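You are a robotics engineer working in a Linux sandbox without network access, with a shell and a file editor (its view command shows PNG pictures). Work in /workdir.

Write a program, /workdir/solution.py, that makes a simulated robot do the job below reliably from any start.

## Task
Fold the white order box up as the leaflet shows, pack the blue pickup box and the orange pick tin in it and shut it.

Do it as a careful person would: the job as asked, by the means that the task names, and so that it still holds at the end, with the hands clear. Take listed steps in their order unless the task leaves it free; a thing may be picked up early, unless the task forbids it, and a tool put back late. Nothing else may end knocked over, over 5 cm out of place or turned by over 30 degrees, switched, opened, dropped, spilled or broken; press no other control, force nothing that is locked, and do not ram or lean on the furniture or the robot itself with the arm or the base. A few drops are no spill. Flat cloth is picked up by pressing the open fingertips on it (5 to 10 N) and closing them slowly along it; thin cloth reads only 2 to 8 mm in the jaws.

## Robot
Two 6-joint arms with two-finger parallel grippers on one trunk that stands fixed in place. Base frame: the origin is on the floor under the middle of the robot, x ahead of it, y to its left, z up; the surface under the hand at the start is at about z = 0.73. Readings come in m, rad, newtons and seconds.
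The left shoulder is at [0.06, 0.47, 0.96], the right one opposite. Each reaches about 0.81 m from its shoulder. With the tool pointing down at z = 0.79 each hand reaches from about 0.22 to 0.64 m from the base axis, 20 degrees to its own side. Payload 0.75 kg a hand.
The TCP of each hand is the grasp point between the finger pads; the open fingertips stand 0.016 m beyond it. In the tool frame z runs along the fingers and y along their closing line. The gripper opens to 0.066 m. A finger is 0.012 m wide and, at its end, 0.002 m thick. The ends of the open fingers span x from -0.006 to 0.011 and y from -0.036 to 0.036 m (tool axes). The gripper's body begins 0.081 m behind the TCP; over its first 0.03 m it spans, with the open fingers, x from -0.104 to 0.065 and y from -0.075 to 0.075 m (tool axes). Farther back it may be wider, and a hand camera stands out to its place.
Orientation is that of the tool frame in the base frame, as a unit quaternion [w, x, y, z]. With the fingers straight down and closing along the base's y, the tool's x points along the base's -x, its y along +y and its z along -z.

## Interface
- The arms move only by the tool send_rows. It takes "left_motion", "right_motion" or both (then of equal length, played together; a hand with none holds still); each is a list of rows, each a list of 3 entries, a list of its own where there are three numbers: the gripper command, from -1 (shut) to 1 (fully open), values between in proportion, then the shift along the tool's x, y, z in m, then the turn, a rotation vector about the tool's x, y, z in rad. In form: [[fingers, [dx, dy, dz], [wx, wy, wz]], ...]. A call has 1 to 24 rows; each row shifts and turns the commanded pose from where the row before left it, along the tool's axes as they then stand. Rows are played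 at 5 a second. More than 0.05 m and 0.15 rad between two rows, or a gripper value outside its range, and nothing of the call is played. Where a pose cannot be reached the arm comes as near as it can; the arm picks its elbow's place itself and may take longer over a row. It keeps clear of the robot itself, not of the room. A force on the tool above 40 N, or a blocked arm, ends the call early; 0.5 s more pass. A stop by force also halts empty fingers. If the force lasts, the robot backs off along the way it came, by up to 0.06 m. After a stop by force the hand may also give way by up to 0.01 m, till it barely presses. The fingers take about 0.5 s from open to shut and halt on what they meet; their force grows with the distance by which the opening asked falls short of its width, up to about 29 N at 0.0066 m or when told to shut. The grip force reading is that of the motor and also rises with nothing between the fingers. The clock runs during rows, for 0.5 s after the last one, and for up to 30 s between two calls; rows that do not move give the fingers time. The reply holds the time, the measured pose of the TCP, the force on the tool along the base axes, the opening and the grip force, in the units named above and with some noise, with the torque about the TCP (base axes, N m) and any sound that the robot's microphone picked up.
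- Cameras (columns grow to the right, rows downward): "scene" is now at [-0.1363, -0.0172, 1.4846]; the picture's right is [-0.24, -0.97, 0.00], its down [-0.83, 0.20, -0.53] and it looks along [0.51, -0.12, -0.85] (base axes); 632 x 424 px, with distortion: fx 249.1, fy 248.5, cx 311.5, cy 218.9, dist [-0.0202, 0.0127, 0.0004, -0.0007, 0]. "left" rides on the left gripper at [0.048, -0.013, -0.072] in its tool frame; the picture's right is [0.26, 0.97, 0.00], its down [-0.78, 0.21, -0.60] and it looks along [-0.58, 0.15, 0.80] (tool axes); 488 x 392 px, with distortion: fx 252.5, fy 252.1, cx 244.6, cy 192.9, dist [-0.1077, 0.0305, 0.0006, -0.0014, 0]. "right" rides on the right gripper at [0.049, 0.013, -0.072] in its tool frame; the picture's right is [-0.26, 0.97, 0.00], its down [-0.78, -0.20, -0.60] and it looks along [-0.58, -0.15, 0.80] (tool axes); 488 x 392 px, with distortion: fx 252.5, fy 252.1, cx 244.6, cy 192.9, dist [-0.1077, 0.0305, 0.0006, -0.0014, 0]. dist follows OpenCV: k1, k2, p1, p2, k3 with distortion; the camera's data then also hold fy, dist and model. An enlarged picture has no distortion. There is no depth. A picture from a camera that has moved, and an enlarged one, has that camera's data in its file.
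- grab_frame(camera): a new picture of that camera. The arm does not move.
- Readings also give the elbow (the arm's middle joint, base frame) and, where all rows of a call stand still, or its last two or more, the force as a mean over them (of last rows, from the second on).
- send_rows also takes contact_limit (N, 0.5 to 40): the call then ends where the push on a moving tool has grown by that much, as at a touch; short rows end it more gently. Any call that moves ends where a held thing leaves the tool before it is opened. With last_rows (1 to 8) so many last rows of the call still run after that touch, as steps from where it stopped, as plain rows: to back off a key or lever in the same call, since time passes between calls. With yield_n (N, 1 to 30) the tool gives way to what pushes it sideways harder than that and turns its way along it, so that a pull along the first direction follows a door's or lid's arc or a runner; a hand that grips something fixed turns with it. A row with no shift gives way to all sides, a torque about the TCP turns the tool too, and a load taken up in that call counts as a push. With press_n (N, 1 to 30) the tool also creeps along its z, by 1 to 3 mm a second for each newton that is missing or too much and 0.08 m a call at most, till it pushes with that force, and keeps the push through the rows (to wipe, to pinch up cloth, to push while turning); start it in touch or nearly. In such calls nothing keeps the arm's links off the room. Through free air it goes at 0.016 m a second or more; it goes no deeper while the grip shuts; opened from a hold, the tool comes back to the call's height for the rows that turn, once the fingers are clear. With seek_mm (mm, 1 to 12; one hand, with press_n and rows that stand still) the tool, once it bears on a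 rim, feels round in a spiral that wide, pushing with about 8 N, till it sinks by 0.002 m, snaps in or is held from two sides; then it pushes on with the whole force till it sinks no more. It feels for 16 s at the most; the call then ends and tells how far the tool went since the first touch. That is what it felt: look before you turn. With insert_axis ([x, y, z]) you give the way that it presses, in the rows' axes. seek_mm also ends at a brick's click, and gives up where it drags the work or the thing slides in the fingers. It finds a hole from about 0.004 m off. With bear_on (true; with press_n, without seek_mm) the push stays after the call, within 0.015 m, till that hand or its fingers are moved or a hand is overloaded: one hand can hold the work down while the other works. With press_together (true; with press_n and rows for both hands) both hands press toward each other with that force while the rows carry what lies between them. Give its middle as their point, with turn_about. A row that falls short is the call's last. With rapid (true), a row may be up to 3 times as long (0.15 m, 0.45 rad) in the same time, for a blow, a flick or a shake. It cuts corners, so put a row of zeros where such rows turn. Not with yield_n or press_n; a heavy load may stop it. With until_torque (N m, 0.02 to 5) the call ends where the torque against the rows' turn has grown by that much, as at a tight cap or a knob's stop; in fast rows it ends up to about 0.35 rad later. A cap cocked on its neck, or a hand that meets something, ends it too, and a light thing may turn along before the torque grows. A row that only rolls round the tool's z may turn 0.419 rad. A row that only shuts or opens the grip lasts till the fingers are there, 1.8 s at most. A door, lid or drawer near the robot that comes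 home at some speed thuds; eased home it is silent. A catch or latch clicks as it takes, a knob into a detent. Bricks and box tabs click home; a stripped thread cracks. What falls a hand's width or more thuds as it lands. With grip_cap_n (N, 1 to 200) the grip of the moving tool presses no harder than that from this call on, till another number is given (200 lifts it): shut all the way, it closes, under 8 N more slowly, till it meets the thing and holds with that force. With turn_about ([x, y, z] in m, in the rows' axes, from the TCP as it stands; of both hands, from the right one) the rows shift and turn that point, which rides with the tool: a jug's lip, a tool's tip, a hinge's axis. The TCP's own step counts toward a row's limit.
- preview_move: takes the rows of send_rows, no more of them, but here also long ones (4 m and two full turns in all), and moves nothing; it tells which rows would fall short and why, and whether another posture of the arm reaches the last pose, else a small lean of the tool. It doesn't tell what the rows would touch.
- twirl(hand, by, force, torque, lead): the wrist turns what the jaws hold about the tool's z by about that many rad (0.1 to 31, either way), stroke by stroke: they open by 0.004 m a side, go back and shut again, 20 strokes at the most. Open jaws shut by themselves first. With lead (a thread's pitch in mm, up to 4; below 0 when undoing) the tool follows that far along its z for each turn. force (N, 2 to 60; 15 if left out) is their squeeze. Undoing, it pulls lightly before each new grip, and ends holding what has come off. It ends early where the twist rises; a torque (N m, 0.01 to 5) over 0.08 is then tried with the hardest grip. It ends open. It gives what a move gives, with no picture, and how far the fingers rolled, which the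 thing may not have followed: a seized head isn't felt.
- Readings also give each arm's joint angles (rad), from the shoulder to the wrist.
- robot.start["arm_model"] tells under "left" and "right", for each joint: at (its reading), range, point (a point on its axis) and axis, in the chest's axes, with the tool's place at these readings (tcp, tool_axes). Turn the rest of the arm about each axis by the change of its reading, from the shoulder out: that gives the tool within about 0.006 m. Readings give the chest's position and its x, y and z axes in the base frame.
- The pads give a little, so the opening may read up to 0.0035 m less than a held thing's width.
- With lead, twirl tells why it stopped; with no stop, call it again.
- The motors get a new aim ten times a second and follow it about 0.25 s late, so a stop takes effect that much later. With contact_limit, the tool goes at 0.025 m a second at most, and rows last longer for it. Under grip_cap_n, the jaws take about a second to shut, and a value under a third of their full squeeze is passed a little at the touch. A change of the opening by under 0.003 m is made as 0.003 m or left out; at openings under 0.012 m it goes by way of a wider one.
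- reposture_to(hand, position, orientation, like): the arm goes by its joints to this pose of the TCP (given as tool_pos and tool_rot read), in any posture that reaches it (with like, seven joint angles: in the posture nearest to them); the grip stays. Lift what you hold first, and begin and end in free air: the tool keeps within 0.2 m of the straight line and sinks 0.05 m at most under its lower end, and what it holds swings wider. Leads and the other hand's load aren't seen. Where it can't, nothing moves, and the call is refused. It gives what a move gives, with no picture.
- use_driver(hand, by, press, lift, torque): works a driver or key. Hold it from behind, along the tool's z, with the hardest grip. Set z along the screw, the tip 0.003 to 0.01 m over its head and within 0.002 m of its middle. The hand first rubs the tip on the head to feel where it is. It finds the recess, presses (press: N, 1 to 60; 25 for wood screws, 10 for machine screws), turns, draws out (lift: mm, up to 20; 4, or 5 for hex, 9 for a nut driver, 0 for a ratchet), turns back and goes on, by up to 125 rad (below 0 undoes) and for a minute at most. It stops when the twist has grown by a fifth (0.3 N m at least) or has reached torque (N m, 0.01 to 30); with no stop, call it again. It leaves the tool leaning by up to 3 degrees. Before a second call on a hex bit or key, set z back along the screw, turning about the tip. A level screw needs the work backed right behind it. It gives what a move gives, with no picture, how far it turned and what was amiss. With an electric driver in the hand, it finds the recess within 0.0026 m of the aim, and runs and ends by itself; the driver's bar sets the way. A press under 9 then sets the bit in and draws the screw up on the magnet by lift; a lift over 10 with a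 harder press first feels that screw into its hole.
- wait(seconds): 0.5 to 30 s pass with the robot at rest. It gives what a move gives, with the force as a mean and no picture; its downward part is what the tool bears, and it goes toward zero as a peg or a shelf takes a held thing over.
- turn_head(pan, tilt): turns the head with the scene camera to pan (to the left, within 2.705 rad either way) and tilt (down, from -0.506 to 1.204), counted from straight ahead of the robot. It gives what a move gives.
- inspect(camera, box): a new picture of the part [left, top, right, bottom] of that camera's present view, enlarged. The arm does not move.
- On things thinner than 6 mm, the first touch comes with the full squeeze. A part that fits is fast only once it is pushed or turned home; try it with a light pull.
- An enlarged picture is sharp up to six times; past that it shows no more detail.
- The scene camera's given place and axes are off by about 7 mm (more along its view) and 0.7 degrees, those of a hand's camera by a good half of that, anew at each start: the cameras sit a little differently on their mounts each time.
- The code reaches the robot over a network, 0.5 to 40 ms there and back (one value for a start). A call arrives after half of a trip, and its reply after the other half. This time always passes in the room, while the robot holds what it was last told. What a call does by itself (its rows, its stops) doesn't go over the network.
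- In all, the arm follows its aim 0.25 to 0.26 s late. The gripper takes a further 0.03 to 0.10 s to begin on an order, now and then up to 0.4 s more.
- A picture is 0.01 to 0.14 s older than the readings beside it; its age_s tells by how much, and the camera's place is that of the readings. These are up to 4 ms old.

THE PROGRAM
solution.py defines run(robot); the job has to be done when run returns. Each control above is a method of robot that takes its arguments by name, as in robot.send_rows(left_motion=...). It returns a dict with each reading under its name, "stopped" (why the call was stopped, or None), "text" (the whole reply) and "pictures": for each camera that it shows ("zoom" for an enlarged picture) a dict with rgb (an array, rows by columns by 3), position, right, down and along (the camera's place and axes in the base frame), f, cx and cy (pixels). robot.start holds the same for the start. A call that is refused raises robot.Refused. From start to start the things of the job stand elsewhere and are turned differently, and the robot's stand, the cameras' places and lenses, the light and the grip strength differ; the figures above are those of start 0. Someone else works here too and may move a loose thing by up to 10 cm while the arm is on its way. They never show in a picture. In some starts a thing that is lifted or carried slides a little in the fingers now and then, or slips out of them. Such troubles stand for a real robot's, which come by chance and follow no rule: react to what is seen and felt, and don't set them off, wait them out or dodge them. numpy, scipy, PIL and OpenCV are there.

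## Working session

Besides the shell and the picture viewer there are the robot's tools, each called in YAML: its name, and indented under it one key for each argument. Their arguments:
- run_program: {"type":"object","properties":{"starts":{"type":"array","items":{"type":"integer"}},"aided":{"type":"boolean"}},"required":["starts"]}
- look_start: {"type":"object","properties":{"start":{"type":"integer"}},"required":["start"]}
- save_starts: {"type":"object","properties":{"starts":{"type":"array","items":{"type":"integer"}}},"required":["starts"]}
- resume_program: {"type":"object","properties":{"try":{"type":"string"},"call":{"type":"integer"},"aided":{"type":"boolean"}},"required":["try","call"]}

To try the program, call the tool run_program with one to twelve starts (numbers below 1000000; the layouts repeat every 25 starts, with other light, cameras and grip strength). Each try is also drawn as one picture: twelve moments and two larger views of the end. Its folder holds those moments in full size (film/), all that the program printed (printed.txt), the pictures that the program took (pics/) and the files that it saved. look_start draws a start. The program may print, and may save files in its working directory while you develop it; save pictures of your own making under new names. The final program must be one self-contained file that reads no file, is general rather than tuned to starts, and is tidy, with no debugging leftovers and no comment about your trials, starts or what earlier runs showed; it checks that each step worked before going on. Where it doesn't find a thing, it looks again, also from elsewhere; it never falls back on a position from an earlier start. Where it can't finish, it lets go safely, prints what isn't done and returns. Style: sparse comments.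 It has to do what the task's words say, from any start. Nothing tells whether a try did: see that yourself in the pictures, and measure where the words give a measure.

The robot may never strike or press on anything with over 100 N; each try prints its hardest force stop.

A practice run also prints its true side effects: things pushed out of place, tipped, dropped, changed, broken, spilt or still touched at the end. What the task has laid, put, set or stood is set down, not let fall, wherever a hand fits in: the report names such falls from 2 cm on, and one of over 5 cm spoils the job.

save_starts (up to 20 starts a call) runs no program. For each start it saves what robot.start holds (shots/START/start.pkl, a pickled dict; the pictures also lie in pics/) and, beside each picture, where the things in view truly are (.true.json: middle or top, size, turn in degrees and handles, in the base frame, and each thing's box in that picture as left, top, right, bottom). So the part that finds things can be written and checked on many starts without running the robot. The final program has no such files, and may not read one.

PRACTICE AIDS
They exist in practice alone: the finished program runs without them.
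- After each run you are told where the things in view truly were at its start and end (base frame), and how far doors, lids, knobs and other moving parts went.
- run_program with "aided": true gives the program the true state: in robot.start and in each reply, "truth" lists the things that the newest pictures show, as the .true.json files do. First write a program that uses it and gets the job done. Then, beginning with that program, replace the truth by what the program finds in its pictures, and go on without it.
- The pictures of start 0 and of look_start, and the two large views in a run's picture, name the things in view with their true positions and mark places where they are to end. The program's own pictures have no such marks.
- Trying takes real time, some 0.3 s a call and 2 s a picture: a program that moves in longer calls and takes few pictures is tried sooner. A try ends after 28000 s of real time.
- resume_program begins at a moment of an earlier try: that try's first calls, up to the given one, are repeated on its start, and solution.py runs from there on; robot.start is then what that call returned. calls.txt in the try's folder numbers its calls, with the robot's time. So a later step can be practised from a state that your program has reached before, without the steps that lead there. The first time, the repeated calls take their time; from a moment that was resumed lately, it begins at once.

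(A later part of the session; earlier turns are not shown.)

```bash
cd /workdir && cat src/e_tray.py src/f_lid.py
```

```text
SIDE = {-1: 'left', 1: 'right'}
END = {-1: 'front', 1: 'back'}


def moment(angle, rest):
    """What a crease of 190 mm takes to hold at this angle (N mm)."""
    return 230 * np.clip((angle - rest) / (rest * 2 / 3 + 13.5), 0, 1)


class Crease:
    """A crease that lies on the table, and a hand set to it that leans toward its shoulder."""

    def __init__(self, box, name, arm, along, lean):
        _, (u, v), out, _ = PANELS[name]
        self.name, self.lean, self.width = name, lean, 50.3
        self.n = box.B @ np.array([*out, 0.0])
        self.a = np.cross(Z, self.n)
        self.flip = np.sign(self.a @ (arm.shoulder - box.at(u, v)))
        self.a *= self.flip
        self.o = box.at(u, v) + self.a * along * MM

    def tip(self, out, z, w, push=(0, 0), tilt=12, lean=None):
        """The outer fingertip so far outside the crease and above the table; a tilt raises the inner one."""
        lean = self.lean if lean is None else lean
        across = cos(tilt) * self.n - sin(tilt) * Z
        back = cos(lean) * (cos(tilt) * Z + sin(tilt) * self.n) + sin(lean) * self.a
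        p = self.o + (self.n * out + Z * (z + 5 * sin(lean))) * MM - across * w / 2
        return Pose(p, frame(-back, self.flip * across), w, push[0] * self.n + push[1] * Z, self.flip * Y * w / 2)

    def bend(self, angle, depth, w, rest, squeeze=0.0):
        """The finger holds the flap at this angle, its tip so far past the flap's edge."""
        along, normal = np.array([cos(angle), sin(angle)]), np.array([-sin(angle), cos(angle)])
        slope = min(17, 90 - angle)
        tip = self.width * along - HALF * normal + [0, HALF] - depth * np.array([sin(slope), cos(slope)])
        push = moment(angle, rest) / (self.width - depth * (slope < 17)) * normal - squeeze * along
        return self.tip(tip[0], max(tip[1], 0), w, push)

    def anchor(self, arm):
        """Take the crease's place from where the fingertip has met the work."""
        self.o = self.o + arm.tip + arm.R @ arm.aim.at - arm.aim.p - arm.aim.R @ arm.aim.at

    def felt(self, arm):  #D
        d = (arm.tip + arm.R @ (self.flip * Y) * arm.opening / 2 - self.o) / MM  #D
        return np.round([d @ self.n, d[2] - 5 * sin(self.lean)]).astype(int).tolist()  #D


class Tray(Eyes):
    """Steps 2 to 5 of the leaflet."""

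    def shift(self, goal, spots):
        """Slide the box to the goal under two fingers."""
        ways = {}
        for arm, choice in zip(self.arms, spots):
            tracks = [[arm.finger(b.at(u, v, 3)) for b in self.box.stages(goal, 4)] for u, v in choice if v > -98 or self.box.angles['front wall'] < 5]
            ways[arm] = max(tracks, key=lambda way: min(arm.room(way), 0.3))
        self.move({arm: arm.route(way[0].up(0.015), TABLE + 0.1) for arm, way in ways.items()}, free=True)
        self.move({arm: [way[0], way[0].but(F=-10 * Z)] + [p.but(F=3 * unit(way[-1].p - way[-2].p) - 10 * Z) for p in way[1:] + way[-1:] * 2]
                   + [way[-1].but(F=-6 * Z), way[-1], way[-1].up(0.015)] for arm, way in ways.items()}, step=0.012)
        self.move({arm: [way[-1].up(0.08)] for arm, way in ways.items()})
        self.box = Box(goal.c, goal.yaw, self.box.angles)

    def hold(self, arm, p, press=17, lean=22, out=None):
        """The pose in which shut fingers press on a point."""
        pose = arm.finger(p, lean, out).but(F=-press * Z)
        return max((pose.but(R=pose.R @ rotv(Z * roll * DEG)) for roll in (0, 30, -30, 60, -60)), key=lambda pose: min(arm.room([pose]), 0.9))

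    def against(self, arm, way, other, hold):
        """Move one hand while the other holds the work against its push."""
        self.move({arm: way, other: [hold.but(F=hold.F - 0.6 * p.F * [1, 1, 0]) for p in way]})

    def engage(self, arm, c, w, other, hold, push):
        """Pin the blank with one hand; slide a fingertip of the other along the table to the flap's edge."""
        rest = self.box.angles[c.name]
        edge, away = c.width * (cos(rest) - 0.3 * sin(rest)), c.width + 10
        self.move({arm: arm.route(c.tip(away, 30, w), TABLE + 0.09), other: other.route(hold.up(0.03), TABLE + 0.09)}, free=True)
        self.move({arm: [c.tip(away, 12, w)], other: [hold.up(0.012)]}, free=True, step=0.008)
        self.move({arm: [c.tip(away, 0, w), c.tip(away, 0, w, (0, -5))], other: [hold.up(0), hold]}, step=0.005)
        self.against(arm, [c.tip(edge + 5, 0, w, (-3, -4)), c.tip(edge, 0, w, (-6, -4)), c.tip(edge, 0, w, (-push, -4))], other, hold)
        self.say('engaged', round(edge), c.felt(arm))  #D
        c.anchor(arm)
        return edge

    def hands(self, s):
        """The hand that folds this side, and the one that holds."""
        return (self.left, self.right) if s > 0 else (self.right, self.left)

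    def pry(self, s):
        """Break in the crease of one side: that side is pinned, and the blank is lifted by its other edge."""
        arm, other = self.hands(-s)
        c, hold, w = Crease(self.box, SIDE[-s] + ' side', arm, 0, 22), self.hold(other, self.box.at(120 * s, 0, 3)), 0.05
        push = 10 if self.box.angles[c.name] < 4 else 6
        span = 183 + self.engage(arm, c, w, other, hold, push)
        need = 270 / span

        def lift(t):
            return c.tip(span * cos(t) - 183, span * sin(t), w, (-push * cos(t) - need * sin(t), need * cos(t) - push * sin(t)))
        self.against(arm, [lift(t) for t in (1.5, 4, 7, 11, 16, 21, 26, 31, 36, 37)], other, hold)
        self.say('pried', SIDE[s] + ' side')  #D
        self.against(arm, [lift(t) for t in (30, 22, 14, 8, 4)] + [c.tip(c.width, 15, w), c.tip(c.width + 15, 15, w)], other, hold)
        self.move({arm: [arm.aim.up(0.06)], other: [hold.up(0), hold.up(0.08)]})

    def sweep(self, s, top=142):
        """Fold a side in, far enough over for it to spring back upright."""
        arm, other = self.hands(s)
        c, w, rest = Crease(self.box, SIDE[s] + ' side', arm, 20, 30), 0.036, self.box.angles[SIDE[s] + ' side']
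        hold = self.hold(other, self.box.at(-40 * s, 60 * other.side, 3), 17, 28, -other.side * self.box.B @ Y)
        if rest < 16:
            self.engage(arm, c, w, other, hold, 7)
        else:
            outside = c.tip(c.width * cos(rest) + 12, max(c.width * sin(rest) - 15, 3), w)
            self.move({arm: arm.route(outside.up(0.04), TABLE + 0.09), other: other.route(hold.up(0.012), TABLE + 0.09)}, free=True)
            self.move({arm: [outside], other: [hold.up(0), hold]}, step=0.012)
        squeeze = 8 * (rest < 45)
        for pair in np.reshape(np.r_[rest + 6, rest + 14, np.linspace(rest + 24, top, 11), top], (-1, 2)):
            self.against(arm, [c.bend(t, min(15, c.width * sin(rest) + 0.3 * (t - rest)), w, rest, squeeze * cos(min(1.2 * t, 90))) for t in pair], other, hold)
            arm.lean_in()
        self.say('swept', c.name)  #D
        arm.bias = np.zeros(6)
        self.against(arm, [c.bend(t, 15, w, 75) for t in np.linspace(top - 10, 68, 5)] + [c.tip(26, 70, w)], other, hold)
        self.move({arm: [arm.aim.up(0.02)], other: [hold.up(0), hold.up(0.09)]})

    def round_ear(self, s, e, lean, top=162):
        """One finger takes an ear round by its free end, then the jaws pinch it toward its side."""
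        def pose(angle, push=1.3):
            late = np.clip(angle / 90, 0, 1)
            r = (56 - 0.33 * lean) * (1 - late) + 38 * late
            w = min(60, 2 * r * sin(angle) - 8) if angle > 90 else np.clip(1.2 * angle, 0, 60)
            p = self.box.at(s * (99.5 - r * sin(angle) + w / 2), -1.8 + e * (93.2 + r * cos(angle)), 27)
            R = frame([0, -e * sin(lean), -cos(lean)], X * e)
            return Pose(p, self.box.B @ R, w * MM, self.box.B @ [-s * cos(angle), -e * sin(angle), 0] * push * (angle < 140))
        return ([pose(-36, 0)] + [pose(t) for t in (-10, 5, 20, 35, 50, 50, 65, 80, 95, 110, 125, 140, 152, top, top, top, top)]
                + [pose(t, 0) for t in (140, 115, 90, 65)])

    def ears(self, e, sides):
        """Fold in the ears of these sides at the back (e = 1) or the front."""
        arm, other = self.hands(e)
        hold = self.hold(other, self.box.at(8, -75 if e > 0 else 62, 3), 15, 32, self.box.B @ Y * e)
        for s in sides:
            way = max((self.round_ear(s, e, lean) for lean in (30, 20, 10, 38, 45)), key=lambda way: min(arm.room(way), 0.3))
            if s == sides[0]:
                self.move({arm: arm.route(way[0].up(0.045), TABLE + 0.09), other: other.route(hold.up(0.012), TABLE + 0.09)}, free=True)
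                self.move({arm: way[:1], other: [hold.up(0), hold]}, step=0.015)
            else:
                self.go(arm, *arm.route(way[0], TABLE + 0.085))
            self.go(arm, *way[:-4])
            self.say('round', f'{SIDE[s]} {END[e]} ear')  #D
            self.go(arm, *way[-4:], way[-1].up(0.06))
        self.go(other, hold.up(0), hold.up(0.09))

    def astride(self, s, v):
        """Shut jaws at the foot of a side wall, leaning so that they hold it upright."""
        return Pose(self.box.at(s * 92.5, v, 9), self.box.B @ frame([s * sin(9), -sin(30), -cos(30)], X), 0.0)

    def wide(self, take, s, w):
        """The same, with the jaws so far open round the leaning wall."""
        return take.but(p=take.p + w * (self.box.B @ X * s * 0.4 * cos(self.box.angles[SIDE[s] + ' side']) + Z / 8), w=w)

    def pinch(self, arm, take, s):
        self.go(arm, *[self.wide(take, s, w) for w in (0.056, 0.056, 0.04, 0.02, 0, 0, 0)], grip_cap_n=14, step=0.02)
        if not 0.001 < self.grip(arm, take, 14) < 0.006:
            raise Failed(f'a side wall was not gripped (jaws at {arm.opening:.4f})')

    def unpinch(self, arm, take):
        self.go(arm, take, *[take.but(w=w).up(h) for w, h in ((0, 0), (0.012, 0.001), (0.014, 0.002), (0.02, 0.012), (0.034, 0.025))],
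                take.but(w=0.04).up(0.08), step=0.02)

    def tip_tray(self):
        """Break in the front crease: the front wall is pinned and the tray is tipped by its near side, pinched upright."""
        box, arm, other = self.box, self.left, self.right
        hold = self.hold(other, box.at(0, -120, 3), 17, 34, box.B @ Y)
        take, hinge = self.astride(-1, 28), box.at(0, -98.3, HALF)

        def tipped(angle):
            Q = rotv(box.B @ X * angle * DEG)
            return Pose(hinge + Q @ (take.p - hinge), Q @ take.R, 0.0, Q @ Z * 2.2 * (angle > 0))
        self.move({arm: arm.route(self.wide(take, -1, 0.056).up(0.06), TABLE + 0.09), other: other.route(hold.up(0.012), TABLE + 0.09)}, free=True)
        self.go(other, hold.up(0), hold)
        self.pinch(arm, take, -1)
        self.go(arm, *[tipped(t) for t in np.linspace(5, 40, 8)], tipped(40))
        self.say('tipped', 'left side', 'front wall')  #D
        self.go(arm, *[tipped(t).but(F=0 * Z) for t in (34, 27, 20, 15)])
        self.go(other, hold.up(0), hold.up(0.07), other.finger(box.at(0, -300, 150), 30))
        self.go(arm, *[tipped(t).but(F=0 * Z) for t in (10, 5, 0, 0)])

    def roll(self):
        """Stand the front wall up and roll its inner wall over the ears, till its tabs click into the floor."""
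        arm, other, near, flat = self.right, self.left, self.astride(-1, 28), self.box.angles['front wall'] < 8
        if flat:
            self.tip_tray()
        else:
            self.travel(other, self.wide(near, -1, 0.056).up(0.06), TABLE + 0.09)
            self.pinch(other, near, -1)
        self.go(other, near.up(-0.003).but(F=-15 * Z))
        box = self.look({'left side': 90, 'front wall': 14 if flat else self.box.angles['front wall']})
        if box.angles['front wall'] < 6:
            raise Failed('the front crease was not broken in')
        c, far = Crease(box, 'front wall', arm, 25, 20), self.astride(1, 15)
        names = 'front wall', 'wall top', 'inner wall'  #D

        def lead(out, z, tilt, w, push=(0, 0)):
            """The leading fingertip at this place; the other trails it."""
            pose = c.tip(out + w * cos(tilt), z - w * sin(tilt), w * MM, push, tilt, 22 * (1 - tilt / 45))
            return pose.but(at=-pose.at)

        def under(angle, r):
            return lead(r * cos(angle), r * sin(angle) + HALF, 45, 0, (-2.8 * sin(angle), 2.8 * cos(angle)))

        def over(angle, r, tilt, w):
            return lead(-3 - 4 * min(angle / 135, 1) - r * sin(angle) + 2 * cos(angle), 53 + r * cos(angle) + 2 * sin(angle), tilt, w,
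                        (-7 * max(cos(angle), 0), -7 * sin(angle)))

        def vice(w, tilt):
            return lead(0, 0, tilt, w).but(p=lead(-max(w, 10) / 2 + 2, 3, 0, 0).p)
        rest, hold = box.angles['front wall'], other.aim
        if box.angles['wall top'] + box.angles['inner wall'] < 35:
            end, low = 106 * cos(rest), max(104 * sin(rest) - 11, 7)
            self.travel(arm, lead(end + 13, low + 9, 45, 0), TABLE + 0.09)
            self.against(arm, [lead(end + out, low, 45, 0) for out in (13, 2, -9)], other, hold)
            self.against(arm, [under(t, r) for t, r in ((rest + 4, 93), (rest + 12, 89), *[(t, 84) for t in np.linspace(rest + 24, 90, 5)])], other, hold)
            way = [over(10, 33, 45, 20), over(25, 34, 45, 42), over(40, 35, 45, 56), over(55, 35, 42, 58)]
        else:
            self.travel(arm, lead(25, 78, 50, 66), TABLE + 0.1)
            way = [lead(out, z, tilt, 66, (-3, 0)) for out, z, tilt in ((8, 76, 50), (-10, 77, 49), (-25, 77, 47), (-35, 73, 43))]
        self.against(arm, way + [over(76, 35, 33, 56)], other, hold)
        self.say('over', *names)  #D
        self.unpinch(other, hold.up(0.003))
        self.travel(other, self.wide(far, 1, 0.056).up(0.063))
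        self.pinch(other, far, 1)
        self.go(other, far.up(-0.003).but(F=-8 * Z))
        self.go(arm, over(85, 35, 28, 52), over(92, 35, 24, 49), over(105, 35, 17, 46), over(120, 36, 9, 42))
        self.go(arm, over(135, 40, 0, 40), over(146, 47, -4, 36), over(152, 53, -5, 33), *[lead(-29, 3, -5, 33)] * 2, grip_cap_n=200)
        self.say('down', *names, 'left front ear', 'right front ear')  #D
        self.go(arm, *[vice(w, tilt) for w, tilt in ((26, -5), (20, -3), (14, -1), (7, 1), (0, 3), (0, 5), (0, 5))])
        for _ in range(4):
            if arm.opening > 0.0105:
                self.go(arm, *[vice(0, tilt) for tilt in (0, -5, -5, 0, 6, 6)])
        self.say('vice', *names)  #D
        self.unpinch(other, far)
        self.go(arm, *[vice(0, 0)] * 3, grip_cap_n=10)
        for attempt, inward in enumerate((4, 2, 6, 0, 4)):
            if self.clicks:
                break
            top = box.at(70, (arm.tip - box.c) @ box.B @ Y / MM + inward, 52)
            press = other.finger(top, 35, box.B @ [-sin(12), -cos(12), 0]).but(F=-(18 + 3 * attempt) * box.B @ [0, 0.3, 1])
            self.travel(other, press.up(0.018), TABLE + (0.07 if attempt else 0.085))
            self.go(other, press.up(0), step=0.007)
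            self.against(other, [press.up(0).toward(press, t) for t in (0.2, 0.4, 0.6, 0.8, 1, 1)], arm, vice(0, 0))
            self.say('press', self.clicks, 'wall top', np.round(box.B.T @ (other.tip - arm.tip) / MM).tolist())  #D
            if not self.clicks:
                self.release(arm, vice(0, 0), 0.014)
                self.grip(arm, vice(0, 0), 10)
            self.go(other, press.up(0), press.up(0.018))
        self.go(other, other.aim.but(p=box.at(50, 10, 105)))
        self.release(arm, vice(0, 0), 0.026)
        self.go(arm, arm.aim.up(0.07))


class Lid(Tray):
    """Steps 6 to 8 of the leaflet."""

    def on_flap(self, box, flap, w=0.0, r=12):
        """Jaws on the faces of the lid's flap, leaning toward the left arm."""
        way = np.array([0, cos(flap), sin(flap)])
        p, L = box.lid(*([0, 183.2, 0] + r * way))
        return Pose(p, L @ frame(sin(25) * X - cos(25) * way, np.cross(way, X)), w)

    def on_front(self, box, tilt=0, w=0.0):
        """Jaws on the faces of the front wall, with the tray tipped on that wall's foot."""
        Q, foot = rotv(box.B @ X * tilt * DEG), box.at(0, -100)
        return Pose(foot + Q @ (box.at(-40, -95, 24) - foot), Q @ frame(box.B @ [sin(25), 0, -cos(25)], box.B @ Y), w)

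    def take_card(self, arm, pose, what):
        self.go(arm, *[pose.but(w=w) for w in (JAWS, 0.04, 0.02)], step=0.02, grip_cap_n=200)
        if not 0.001 < self.grip(arm, pose) < 0.005:
            raise Failed(f'the {what} was not gripped')

    def look_lid(self, *more):
        return self.look({name: self.box.angles[name] for name in ('back wall', 'lid', *more)})

    def take_flap(self):
        """Grip the flap; the hand's pitch is kept where the wrist is at ease, and the flap gives way to it."""
        back, lid, flap = (self.box.angles[name] for name in ('back wall', 'lid', 'lid flap'))
        self.box = self.box.but({'lid flap': np.clip(back + lid + flap, 104, 140) - back - lid})
        wide = self.on_flap(self.box, self.box.angles['lid flap'], JAWS)
        self.travel(self.left, wide.back(0.05), max(wide.back(0.05).p[2], self.box.lid(0, 228)[0][2]))
        self.take_card(self.left, wide, 'flap')

    def carry(self, goal, r=12):
        """Swing the box round by its flap, and let go of it."""
        arm, flap = self.left, self.box.angles['lid flap']
        self.go(arm, *[self.on_flap(b, flap, r=r) for b in self.box.stages(goal, 16)], free=True)
        self.box = Box(goal.c, goal.yaw, self.box.angles)
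        for _ in range(2):
            off = np.clip(goal.c - self.look_lid().c, -0.03, 0.03)
            if np.linalg.norm(off) < 0.006:
                break
            self.go(arm, *[arm.aim.but(p=arm.aim.p + off)] * 2, step=0.012)
            self.box = moved(self.box, off)
        self.release(arm, arm.aim, 0.045)
        self.go(arm, arm.aim.back(0.05), arm.aim.back(0.05).up(max(0, self.box.lid(0, 215)[0][2] - arm.aim.back(0.05).p[2])))

    def turn(self, goal):
        self.take_flap()
        self.carry(goal)

    def take_front(self):
        arm, hold = self.right, self.on_front(self.box)
        self.travel(arm, hold.but(w=0.045).up(0.05))
        self.go(arm, hold.but(w=0.045), free=True, step=0.015)
        self.go(arm, hold.but(w=0.03), hold.but(w=0.015), grip_cap_n=200)
        if not 0.005 < self.grip(arm, hold) < 0.013:
            raise Failed('the front wall was not gripped')

    def drag(self, goal):
        """Slide the box by its front wall."""
        arm = self.right
        self.take_front()
        self.go(arm, *[self.on_front(b) for b in self.box.stages(goal, 8)])
        self.release(arm, arm.aim, 0.03)
        self.go(arm, arm.aim.up(0.05))
        self.box = Box(goal.c, goal.yaw, self.box.angles)

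    def raise_lid(self, goal):
        """Stand the back wall and the lid up, and turn the box to the goal by the flap."""
        box, arm, other = self.box, self.left, self.right
        names = 'back wall', 'lid', 'lid flap'  #D

        def at(back, lid, flap=0, r=12):
            return self.on_flap(box.bent(back, lid), flap, r=r)
        hold, flat = self.on_front(box), box.lid(0, 195)[0][2] < TABLE + 0.06
        back, lid = (13, 7) if flat else (box.angles['back wall'], box.angles['lid'])
        take = (at(10, 0).but(p=box.at(0, 327, 84)) if flat else at(back, lid)).but(w=JAWS)
        self.travel(arm, take.back(0.06), max(TABLE + 0.09, take.back(0.06).p[2]))
        self.take_front()
        if flat:
            # Tipping the tray lifts the flap to the other hand.
            self.go(other, *[self.on_front(box, t) for t in (3, 6, 10, 14, 14)])
        self.take_card(arm, take.but(p=take.p + (other.tip - other.aim.p) @ box.B @ Y * box.B @ Y), 'flap')
        self.say('gripped', *names)  #D
        self.move({arm: [arm.aim.toward(at(back, lid), t) for t in (0.25, 0.5, 0.75, 1, 1)], other: [self.on_front(box, t) for t in (10 * flat, 6 * flat, 3 * flat, 0, -2)]})
        box = Box(box.at(0, (other.tip - other.aim.p) @ box.B @ Y / MM), box.yaw, box.angles)
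        self.go(arm, *[at(b, c, 0, 14 + b / 12) for b, c in np.linspace((back, lid), (92, 18), 11)[1:]], at(92, 25, 0, 21))
        self.say('A', *names)  #D
        self.go(arm, *[at(92 - 50 * t, 25 + 65 * t, -20 * t, 21 - 12 * t) for t in np.linspace(0.15, 1, 7)])
        self.box = box.bent(80, 40)
        for _ in range(3):
            seen = self.look({'back wall': 44, 'lid': 86, 'lid flap': -18})
            if seen.angles['lid'] > 80:
                break
            self.go(arm, *[arm.aim.but(p=arm.aim.p + np.clip(seen.bent(42, 90).lid(0, 183.2)[0] - seen.lid(0, 183.2)[0], -0.015, 0.015))] * 2)
        r = (arm.tip - seen.lid(0, 183.2)[0]) @ -arm.R[:, 2] / cos(25) / MM
        self.say('r', round(r))  #D
        r = np.clip(r, -10, 30)
        self.go(arm, at(44, 68, 0, r), at(44, 53, 0, r), free=True)
        self.go(other, hold)
        self.release(other, hold, 0.03)
        self.go(other, hold.but(w=0.03).up(0.04), other.finger(box.at(0, -200, 80), 26).but(w=0.03))
        self.park(other)
        self.box = box.bent(44, 53)
        self.carry(goal, r)

    def on_wing(self, box, s, angle, w=0.0):
        """Jaws on the faces of a wing, from its upper end."""
        way = np.array([s * cos(angle), 0, sin(angle)])
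        p, L = box.lid(*([87.3 * s, 140, 0] + 17 * way))
        return Pose(p, L @ frame(-cos(62) * way - sin(62) * Y, np.cross(way, Y)), w)

    def round_wing(self, box, s, u, n, w, push=(0, 0)):
        """Jaws across the lid's edge: their middle so far out from the wing's crease and off the lid."""
        p, L = box.lid((87.3 + u) * s, 110, n)
        return Pose(p, L @ frame([-s * cos(20), -sin(20), 0], s * Z), w * MM, -L @ [s * push[0], 0, push[1]])

    def wrap(self, box, s):
        """While the other hand holds the lid, slide the jaws over its edge and pinch the wing flat on it."""
        arm, other = self.hands(-s)
        self.go(arm, self.round_wing(box, s, 50, 10, 42).up(0.07), self.round_wing(box, s, 35, 10, 42), free=True)
        hold = other.aim.but(F=0 * Z)
        self.against(arm, [self.round_wing(box, s, u, 10, 40, push) for u, push in (
            (24, (0, 0)), (14, (0, 0)), (6, (2, 0)), (-2, (3, 0)), (-10, (4, 1)), (-18, (4, 2)), (-25, (3, 3)), (-25, (3, 3)))], other, hold)
        self.say('round', 'back wall', 'lid', SIDE[s] + ' lid wing')  #D
        self.against(arm, [self.round_wing(box, s, -25, n, w, (push, 0)) for n, w, push in ((9, 28, 2), (6, 18, 1), (3, 8, 0), (2, 0, 0))], other, hold)
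        if not 0.0015 < self.grip(arm, arm.aim) < 0.012:
            raise Failed('a wing was not pinched flat')
        self.say('pinched', SIDE[s] + ' lid wing')  #D

    def unwrap(self, box, s):
        self.go(self.hands(-s)[0], *[self.round_wing(box, s, *at) for at in ((-25, 8, 20), (-23, 13, 34), (-12, 14, 38), (4, 13, 42), (40, 12, 45))])

    def fold_wings(self):
        """Roll the wings in by their faces, then pinch them flat one after the other."""
        box, hand = self.box, {-1: self.left, 1: self.right}
        now = {s: box.angles[SIDE[s] + ' lid wing'] for s in hand}
        names = 'back wall', 'lid', 'left lid wing', 'right lid wing'  #D
        wide = {hand[s]: self.on_wing(box, s, now[s], JAWS) for s in hand}
        self.move({arm: arm.route(pose.back(0.055), pose.back(0.07).p[2]) for arm, pose in wide.items()}, free=True)
        for arm, pose in wide.items():
            self.take_card(arm, pose, 'wing')
        self.say('taken', *names)  #D
        box = box.bent(42, 52) if box.angles['back wall'] + box.angles['lid'] < 90 else box
        for s, angle in ((1, 55), (-1, 55), (1, 140), (1, 62), (-1, 140), (-1, 70)):
            self.move({hand[k]: [self.on_wing(box, k, t) for t in np.linspace(now[k], angle if k == s else now[k], 8)] for k in hand})
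            now[s] = angle
        self.say('rolled', *names)  #D
        for s, arm in hand.items():
            self.release(arm, self.on_wing(box, s, 70), 0.03)
            above = arm.aim.back(0.045)
            self.go(arm, above, above.but(R=self.on_wing(box, s, 10).R))
            self.wrap(box, s)
        for s in hand:
            self.unwrap(box, s)

    def fold_flap(self):
        """Fold the flap in while the other hand holds the lid by a wing."""
        arm, other = self.left, self.right
        self.take_flap()
        self.travel(other, self.round_wing(self.box, 1, 50, 10, 42).up(0.07))
        self.wrap(self.box, 1)
        start, box = self.box.angles['lid flap'], self.box.bent(41, 50)
        for way in (np.linspace(start, start + 20, 4), np.r_[np.linspace(start + 28, 116, 9), 116], np.linspace(105, 52, 5)):
            self.move({arm: [self.on_flap(box, t) for t in way], other: [self.round_wing(box, 1, -25, 2, 0)]})
            self.say('folded', 'back wall', 'lid', 'lid flap')  #D
        self.unwrap(box, 1)
        self.park(other)
        self.box = box.but({'lid flap': 52})

    def shut(self):
        """One hand brings the lid down and backs the box; the other tucks the flap in."""
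        box, left, right = self.box, self.left, self.right
        stop = right.finger(box.at(0, -104, 28), 50, box.B @ Y)
        names = 'back wall', 'lid', 'left lid wing', 'right lid wing', 'lid flap'  #D

        def behind(v, push=0):
            across = box.B @ [0, -sin(48), cos(48)]
            return Pose(box.at(0, v, 32) + across * JAWS / 2, frame(box.B @ [0, -cos(48), -sin(48)], -across), JAWS, -push * box.B @ Y, Y * JAWS / 2)

        def tuck(gape, s, tilt, push=0, press=0):
            """One fingertip on the lid, so far from its crease; the other hangs over the flap."""
            p, L = box.bent(88, 92 - gape).lid(0, s, -HALF)
            across = L @ [0, cos(tilt), sin(tilt)]
            return Pose(p + across * JAWS / 2, frame(L @ [0, -sin(tilt), cos(tilt)], across), JAWS, -push * L @ Y - press * Z)
        self.move({left: left.route(behind(260), TABLE + 0.09), right: right.route(stop.back(0.015), TABLE + 0.09)}, free=True)
        self.go(right, stop, step=0.008)
        self.against(left, [behind(v, 0 if v > 190 else 4) for v in (220, 195, 180, 165, 150, 135, 120, 110, 102, 97, 97)], right, stop)
        self.say('lowered', *names)  #D
        over = tuck(32, 155, 32)
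        self.go(right, stop.back(0.05), tuck(32, 240, 38).up(0.02), tuck(32, 200, 34).up(0.04), over.up(0.04), over.up(0.018), free=True)
        self.go(right, over, tuck(22, 155, 22), step=0.012)
        for way in ([(21, 140, 20, 1), (20, 132, 18, 4), (19, 124, 17, 7)], [(18, 118, 16, 8), (17, 117, 16, 8)],
                    [(gape, 117, 16, 8, 2) for gape in (14, 12, 10)],
                    [(10, 121, 16, 3, 2), (10, 127, 16, 0, 2), (10, 134, 16, -1.5, 2), (10, 140, 16, -1.5, 2)], [(9, 140, 8, -1, 2), (7, 140, 0, 0, 3)]):
            self.move({right: [tuck(*step) for step in way], left: [behind(97 + 4 * (step[3] < 1), max(step[3], 0)) for step in way]})
            self.say('tuck', way[-1][0], *names)  #D
        self.go(left, behind(150).up(0.06))
        self.go(right, tuck(3, 140, -4, 0, 4), tuck(0, 140, -7, 0, 6), *[tuck(0, 140, -7, 0, 16)] * 2)
        self.go(right, tuck(0, 140, -7), tuck(0, 140, -7).up(0.08))
```

```bash
cd /workdir && cat src/g_job.py dev/aid.py
```

```text
ROLLED = {'front wall': 89.5, 'wall top': 81, 'inner wall': 98, 'left side': 88.6, 'right side': 88.6,
          'left front ear': 89.6, 'right front ear': 89.6}
# Where the box has to lie for both hands to reach their work, the slack in that, and how it is brought there.
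FOR_SIDES = Box((0.435, 0.12), 12 * DEG), (9, 15, 3.5), Tray.shift, ([(0, 290), (0, 230), (30, 170), (40, 120)], [(0, -170), (-40, -170), (0, -125)])
FOR_TRAY = Box((0.392, 0.11), -3 * DEG), (9, 15, 3.5), Tray.shift, ([(0, 290), (0, 200)], [(0, -175), (0, -20)])
FOR_LID = Box((0.402, 0.1), -4 * DEG), (16, 22, 6), Lid.drag
FOR_WINGS = Box((0.33, 0.008), -89 * DEG), (16, 18, 6), Lid.turn
FOR_SHUTTING = Box((0.372, 0.04), -5 * DEG), (22, 20, 8), Lid.turn


class Job(Lid):
    def grasp(self, item, place):
        """The poses to take an item and to set it down that suit the arm best."""
        arm, grips = self.right, []
        for lean, flip, again in itertools.product((0, 10, -10, 20, -20, 30, -30), (0, 180), (90, 270)):
            hand = frame([sin(lean), 0, -cos(lean)], Y)
            take = Pose(place[:3] + Z * (0.005 + 0.005 * abs(sin(lean))), rotv(Z * (place[3] + flip * DEG)) @ hand)
            put = Pose(self.box.at(*item.spot, 3) + Z * (take.p - place[:3]), self.box.B @ rotv(Z * again * DEG) @ hand, 0.0)
            way = [take.up(0.08).toward(put.up(0.08), t) for t in np.linspace(0, 1, 8)]
            swing = np.linalg.norm(logr(take.R.T @ put.R))
            grips.append((min(arm.room([take, *way, put]), 0.4) - 0.002 * abs(lean) - 0.03 * swing, take, put))
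        return max(grips, key=lambda grip: grip[0])[1:]

    def pack(self, item, place):
        arm, views, (take, _) = self.right, [], self.grasp(item, place)
        for aside in ((0.04, 0, 0), (0.06, 0.04, -0.01), (0.03, -0.045, -0.02)):
            self.travel(arm, take.but(p=take.p + take.R @ aside).up(0.07))
            views.append(self.shoot(arm))
            seen = item.find(views + [self.zoom(place[None, :3], 0.12)], place[:2], 0.05)
            self.keep('goods', (list(views), item.name, seen))  #D
            if seen is not None:
                break
        else:
            raise Failed(f'the {item.name} is not where it was seen')
        self.spotted(item, place, seen)  #D
        take, put = self.grasp(item, seen)
        self.travel(arm, take.up(0.04), TABLE + 0.05)
        self.go(arm, take, free=True, step=0.015)
        if abs(self.grip(arm, take, 12) - item.size[1]) > 0.006:
            raise Failed(f'the {item.name} was not gripped')
        way = [take.but(w=0).toward(put, t) for t in np.linspace(0, 1, 12)]
        apart = [np.abs(self.box.B.T @ (pose.p - self.box.c))[:2].max() for pose in way]
        self.go(arm, *[pose.up(TABLE + np.interp(d, (0.17, 0.21), (0.075, 0.05)) - pose.p[2]) for pose, d in zip(way, apart)], put.up(0.025), free=True)
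        if abs(arm.opening - item.size[1]) > 0.006:
            raise Failed(f'the {item.name} slipped from the fingers')
        self.go(arm, put.up(-0.003), put.up(-0.003), step=0.006)
        self.release(arm, put, min(item.size[1] + 0.016, JAWS))
        self.go(arm, arm.aim.up(0.09))

    def clear(self):
        """Let go of everything and lift the hands."""
        for arm in self.arms:
            arm.bias = np.zeros(6)
        here = {arm: Pose(arm.tip, arm.R, min(JAWS, arm.opening + 0.016)) for arm in self.arms if not arm.parked()}
        for ways in ({arm: [pose] * 5 for arm, pose in here.items()},
                     {arm: [pose.back(0.03).up(0.01), pose.back(0.04).up(0.06)] for arm, pose in here.items() if pose.p[2] < 1.0}):
            with contextlib.suppress(Failed, self.robot.Refused):
                self.move(ways, grip_cap_n=200, anyway=True)
        for arm in here:
            pose = arm.tcp(arm.q - arm.offset)
            with contextlib.suppress(self.robot.Refused):
                self.take(self.robot.reposture_to(hand=arm.name, position=pose.p.tolist(), orientation=np.roll(Rot.from_matrix(pose.R).as_quat(), 1).tolist()))
                arm.settle(arm.aim.w)
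                arm.command = pose

    def attempt(self, step, *more):
        try:
            step(*more)
        except (Failed, self.robot.Refused) as trouble:
            print('starting over:', str(trouble)[:160])
            self.trace(trouble)  #D
            self.clear()
        self.park()

    def bring(self, goal, slack, step, *more):
        """Have the box at the goal, within the slack (mm, mm, degrees)."""
        for ease in (1, 1, 1, 1.25, 1.5, 2):
            if (np.abs(np.r_[(self.box.c - goal.c)[:2] / MM, (self.box.yaw - goal.yaw) / DEG]) / slack < ease).all():
                return
            self.attempt(step, self, goal, *more)
            self.look_lid() if self.fixed else self.look()
        raise Failed('the box could not be brought into reach')

    def until(self, wanted, place, step, *more):
        """Do a step till its creases are seen to stand as wanted: the least and the usual angle of each."""
        for _ in range(4):
            self.bring(*place)
            self.attempt(step, *more)
            self.look({**{name: self.box.angles[name] for name in ('back wall', 'lid') if self.fixed}, **{name: usual for name, (_, usual) in wanted.items()}})
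            if all(self.box.angles[name] >= least for name, (least, _) in wanted.items()):
                return
        raise Failed('not folded: ' + ', '.join(wanted))

    def survey(self):
        self.park()
        for _ in range(3):
            self.box = self.find_blank()
            self.bring(*FOR_SIDES)
            self.attempt(self.calibrate)
            if self.calibrated:
                return self.look()
        raise Failed('the cameras could not be calibrated')

    def make_sides(self):
        for step, angles in ((self.pry, (4.5, 8)), (self.sweep, (66, 70))):
            for s in (1, -1):
                self.until({SIDE[s] + ' side': angles}, FOR_SIDES, step, s)

    def make_ears(self):
        for e in (1, -1):
            self.until({f'{SIDE[s]} {END[e]} ear': (78, 88) for s in (1, -1)}, FOR_TRAY, self.ears, e, (1, -1))

    def make_front(self):
        self.clicks = 0
        for _ in range(4):
            self.bring(*FOR_TRAY)
            self.attempt(self.roll)
            if self.clicks:
                self.box, self.fixed = self.box.but(ROLLED), tuple(ROLLED)
                return self.look({'left back ear': 88, 'right back ear': 88})
            self.look(ROLLED)
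        raise Failed('the tabs of the front wall did not click in')

    def make_lid(self):
        self.until({'back wall': (30, 44), 'lid': (40, 52)}, FOR_LID, self.raise_lid, FOR_WINGS[0])

    def make_wings(self):
        self.until({SIDE[s] + ' lid wing': (88, 98) for s in (1, -1)}, FOR_WINGS, self.fold_wings)

    def make_flap(self):
        def fold_and_carry():
            self.fold_flap()
            self.carry(FOR_SHUTTING[0])
        self.until({'lid flap': (48, 57)}, FOR_WINGS, fold_and_carry)
        self.bring(*FOR_SHUTTING)

    def fill(self):
        for item in GOODS:
            for left in range(5, -1, -1):
                place = self.find(item)
                self.park()
                self.look_lid()
                off = np.linalg.norm((place[:3] - self.box.at(*item.spot))[:2])
                if off < (0.022 if left > 2 else 0.04):
                    break
                if not left:
                    raise Failed(f'the {item.name} is not packed')
                self.attempt(self.pack, item, place)

    def close(self):
        self.until({'back wall': (82, 88), 'lid': (87, 93), 'lid flap': (60, 86)}, FOR_SHUTTING, self.shut)

    def work(self):
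        for stage in (self.survey, self.make_sides, self.make_ears, self.make_front, self.make_lid, self.make_wings, self.make_flap, self.fill, self.close):
            if self.begin(stage): continue  #D
            stage()


def run(robot):
    job = Job(robot)
    try:
        job.work()
    except (Failed, robot.Refused) as trouble:
        print('Not done:', str(trouble)[:200])
        job.trace(trouble)  #D
        job.clear()
    finally:  #D
        job.save()  #D



import pickle, time, traceback
np.set_printoptions(precision=3, suppress=True, linewidth=200)
USE_TRUTH = True
RESUME = STOP = None
class Truth:
    def __init__(s, start):
        s.T = {}; s.fresh = set(); s.yaw = 0; s.c = None; s.add(start)
    def add(s, r):
        if 'truth' not in r: return
        T = {t['name'].replace('white order box ', ''): t for t in r['truth']}
        s.T.update(T); s.fresh = set(T)
        pts = [(T[k][f], uv) for k, f, uv in (('inside', 'top', (0, 0)), ('white order box', 'centre', (0, -1.7)), ('left side', 'pivot', (-91.5, -1.7)),
               ('right side', 'pivot', (91.5, -1.7)), ('front wall', 'pivot', (0, -98.3)), ('back wall', 'pivot', (0, 94.9))) if k in T]
        if not pts: return
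        P, Q = np.array([p[:2] for p, _ in pts]), np.array([q for _, q in pts]) / 1000
        s.z = np.mean([p[2] for p, _ in pts]) + 0.0015
        yaws = [T[k]['yaw'] * DEG for k in ('inside', 'white order box') if k in T]
        a = yaws[0] if yaws else s.yaw
        if np.ptp(Q, axis=0).max() > 0.09:
            p, q = P - P.mean(0), Q - Q.mean(0)
            b = np.arctan2((q[:, 0] * p[:, 1] - q[:, 1] * p[:, 0]).sum(), (p * q).sum())
            a = b if not yaws or abs(a - b) < 0.6 * DEG else a
        s.yaw, s.c = a, np.r_[(P - Q @ rotv(Z * a)[:2, :2].T).mean(0), TABLE]
    def box(s):
        return Box(s.c, s.yaw, {k: v['now'] for k, v in s.T.items() if 'now' in v})
class Spy:
    def __init__(s, robot, T): s.robot, s.T, s.start, s.Refused, s.calls, s.time = robot, T, robot.start, robot.Refused, 0, 0
    def __getattr__(s, k):
        def f(**kw):
            r = getattr(s.robot, k)(**kw); s.T.add(r); s.calls += 1; s.time = r.get('time_s', s.time)
            for l in r.get('text', '').splitlines():
                if 'heard' in l: print('  ', l[:80])
            return r
        return f
SHORT = {n: ''.join(w[0] for w in n.split()).upper() for n in NAMES}
Plain = Job
class Job(Plain):
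    def __init__(s, robot):
        s.T = Truth(robot.start); s.log = []; s.states = {}; s.moves = []; s.mock = type(robot).__name__ == 'Mock'; s.line = ''
        spy = Spy(robot, s.T)
        if RESUME: spy.start = dict(spy.start, pictures={c: spy.grab_frame(camera=c)['pictures'][c] for c in ('scene', 'left', 'right')})
        if RESUME and 'left_tool_pos' not in spy.start: spy.start = {**spy.wait(seconds=0.5), 'pictures': spy.start['pictures']}
        super().__init__(spy)
    def keep(s, tag, data): s.log.append((tag, data, s.T.box() if s.T.c is not None else None, set(s.T.fresh), dict(s.T.T)))
    def say(s, tag, *things):
        names = [t for t in things if isinstance(t, str) and t in PANELS]
        if names and s.T.c is not None: s.robot.grab_frame(camera='scene')
        t = [(f"{SHORT[t]}{s.T.T[t]['now']:.0f}" if t in s.T.fresh else '?') if isinstance(t, str) and t in PANELS else t for t in things]
        print(f' {tag}', *t, 'w%.0f/%.0f' % (s.left.opening * 1000, s.right.opening * 1000), end=';')
    def trace(s, e):
        print('  at', s.robot.calls, [f'{x.name}:{x.lineno}' for x in traceback.extract_tb(e.__traceback__)][1:])
        if not s.mock:
            for c in ('left', 'right'): s.robot.grab_frame(camera=c)
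            if hasattr(s, 'box'): s.zoom(np.vstack(corners(s.box)))
    def take(s, reply):
        r = super().take(reply); f = [x for x in traceback.extract_stack() if x.name not in ('take', 'play', 'move', 'go', 'against', 'travel', 'both')][-1]
        s.moves.append((s.robot.calls, f'{f.name}:{f.lineno}', reply.get('stopped'), [(a.tip, a.R, a.opening, a.squeeze, a.aim.p, a.aim.R, a.aim.w, a.push()) for a in s.arms], dict(vars(s.box)) if hasattr(s, 'box') else None))
        return r
    def begin(s, stage):
        global RESUME
        if isinstance(RESUME, list): RESUME = min(RESUME, key=lambda st: np.abs(st['arms'][0]['q'] - st['arms'][0]['offset'] - s.left.q).sum() + np.abs(st['arms'][1]['q'] - st['arms'][1]['offset'] - s.right.q).sum())
        if RESUME:
            if stage.__name__ != RESUME['stage']: return True
            s.restore(RESUME); RESUME = None
        s.states[stage.__name__] = s.state(stage.__name__)
        if stage.__name__ == STOP: raise Failed('stop')
    def restore(s, st):
        s.box = Box(*st['box']); s.fix, s.fixed, s.calibrated, s.gauge = st['fix'], st['fixed'], True, st['gauge']; s.robot.calls += st['calls']; s.T.T = st['T']; s.T.c, s.T.yaw = st['Tc']
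        for a, v, (gp, gR, tp, tR, hid) in zip(s.arms, st['arms'], st['cameras']):
            vars(a).update({k: Pose(**x) if isinstance(x, dict) else x for k, x in v.items()})
            c = s.cameras[a]; c.given = c.given.seen_from(gp, gR); c.true = c.given.seen_from(tp, tR); c.true.hidden = hid
        vars(s).update(st.get('more', {}))
    def state(s, stage):
        if not s.calibrated: return None
        return copy.deepcopy(dict(stage=stage, calls=s.robot.calls, box=(s.box.c, s.box.yaw, s.box.angles), fix=s.fix, fixed=s.fixed, gauge=getattr(s, 'gauge', (np.eye(3), 0, 0, 0)), T=s.T.T, Tc=(s.T.c, s.T.yaw),
            arms=[{k: vars(x) if isinstance(x, Pose) else x for k, x in vars(a).items()} for a in s.arms],
            cameras=[(c.given.p, c.given.R, c.true.p, c.true.R, c.true.hidden) for c in s.cameras.values()]))
    def save(s):
        def plain(x):
            if isinstance(x, View): return dict(kind='view', K=x.K, p=x.p, R=x.R, rgb=x.rgb, hidden=x.hidden)
            if isinstance(x, Box): return dict(kind='box', c=x.c, yaw=x.yaw, angles=x.angles)
            if isinstance(x, Arm): return x.name
            return type(x)(map(plain, x)) if isinstance(x, (list, tuple)) else x
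        pickle.dump(plain(s.log), open('log.pkl', 'wb')); pickle.dump((s.states, s.moves), open('state.pkl', 'wb'))
    def find_blank(s):
        if s.mock: return s.T.box()
        b = super().find_blank(); s.show('found', b, ()); return b
    def calibrate(s):
        if s.mock: s.calibrated = True; return
        super().calibrate(); b = s.box; s.show('calibrated', b, ())
        if s.T.c is not None: t = s.T.box(); s.gauge = rotv(Z * (b.yaw - t.yaw)), t.c, b.c, b.yaw - t.yaw
    def true(s):
        t = s.T.box(); R, a, b, turn = getattr(s, 'gauge', (np.eye(3), 0, 0, 0))
        return Box(b + R @ (t.c - a), t.yaw + turn, t.angles)
    def show(s, tag, b, names):
        text = f"\n[{s.robot.calls}] {tag}{b.c[0]*1000:.0f} {b.c[1]*1000:.0f} {b.yaw/DEG:.0f} " + ' '.join(f'{SHORT[n]}{b.angles[n]:.0f}' for n in names)
        if s.T.c is not None:
            t = s.true(); e = np.r_[(b.c - t.c)[:2] * 1000, (b.yaw - t.yaw) / DEG]
            if np.abs(e * [1, 1, 2]).max() > 3: text += ' ERR %.0f %.0f %.1f' % tuple(e)
            text += ''.join(f' !{SHORT[n]}{t.angles[n]:.0f}{b.angles[n]-t.angles[n]:+.0f}' for n in NAMES if n in s.T.fresh and abs(b.angles[n] - t.angles[n]) > (3.5 if n in names else 9))
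        print(text, end=';')
    def look(s, changes=None):
        changes = changes or {}
        if s.mock: s.box = s.box.but(changes); return s.box
        was = s.box
        try: super().look(changes)
        except Failed:
            print(' LOST', end='')
            if not (USE_TRUTH and s.T.c is not None): raise
        finally: s.keep('look', (s.views, was, changes, s.fixed if s.calibrated else NAMES, s.robot.calls))
        s.show('', s.box, changes)
        if min(s.shares) < 0.6: print(s.shares, end='')
        if USE_TRUTH and s.fixed and s.T.c is not None:
            t = s.true(); s.box = Box(t.c, t.yaw, {**s.box.angles, **{n: t.angles[n] for n in s.T.fresh if n in PANELS}})
        return s.box
    def truth_of(s, item):
        t = s.T.T[item.name]; R, a, b, turn = getattr(s, 'gauge', (np.eye(3), 0, 0, 0))
        return np.r_[b + R @ (np.array(t['centre']) - a) - Z * item.size[2] / 2, t['yaw'] * DEG + turn]
    def spotted(s, item, *places):
        print(f'\n[{s.robot.calls}]', item.name[:4], getattr(item, 'scores', ''), end=' ')
        for p in places:
            e = p - s.truth_of(item) if s.T.c is not None else p
            print('%.0f %.0f %.0f %.0f' % (*e[:3] * 1000, (e[3] / DEG + 90) % 180 - 90), end=' | ')
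    def find(s, item):
        if s.mock:
            if hasattr(item, 'done'): return np.r_[s.box.at(*item.spot), 0]
            item.done = True; item.find = lambda *a: s.truth_of(item); return s.truth_of(item)
        try: p = super().find(item)
        except Failed:
            print(' NOT FOUND', item.scores, end='')
            if not (USE_TRUTH and s.T.c is not None): raise
            p = s.truth_of(item)
        s.spotted(item, p); return p
```

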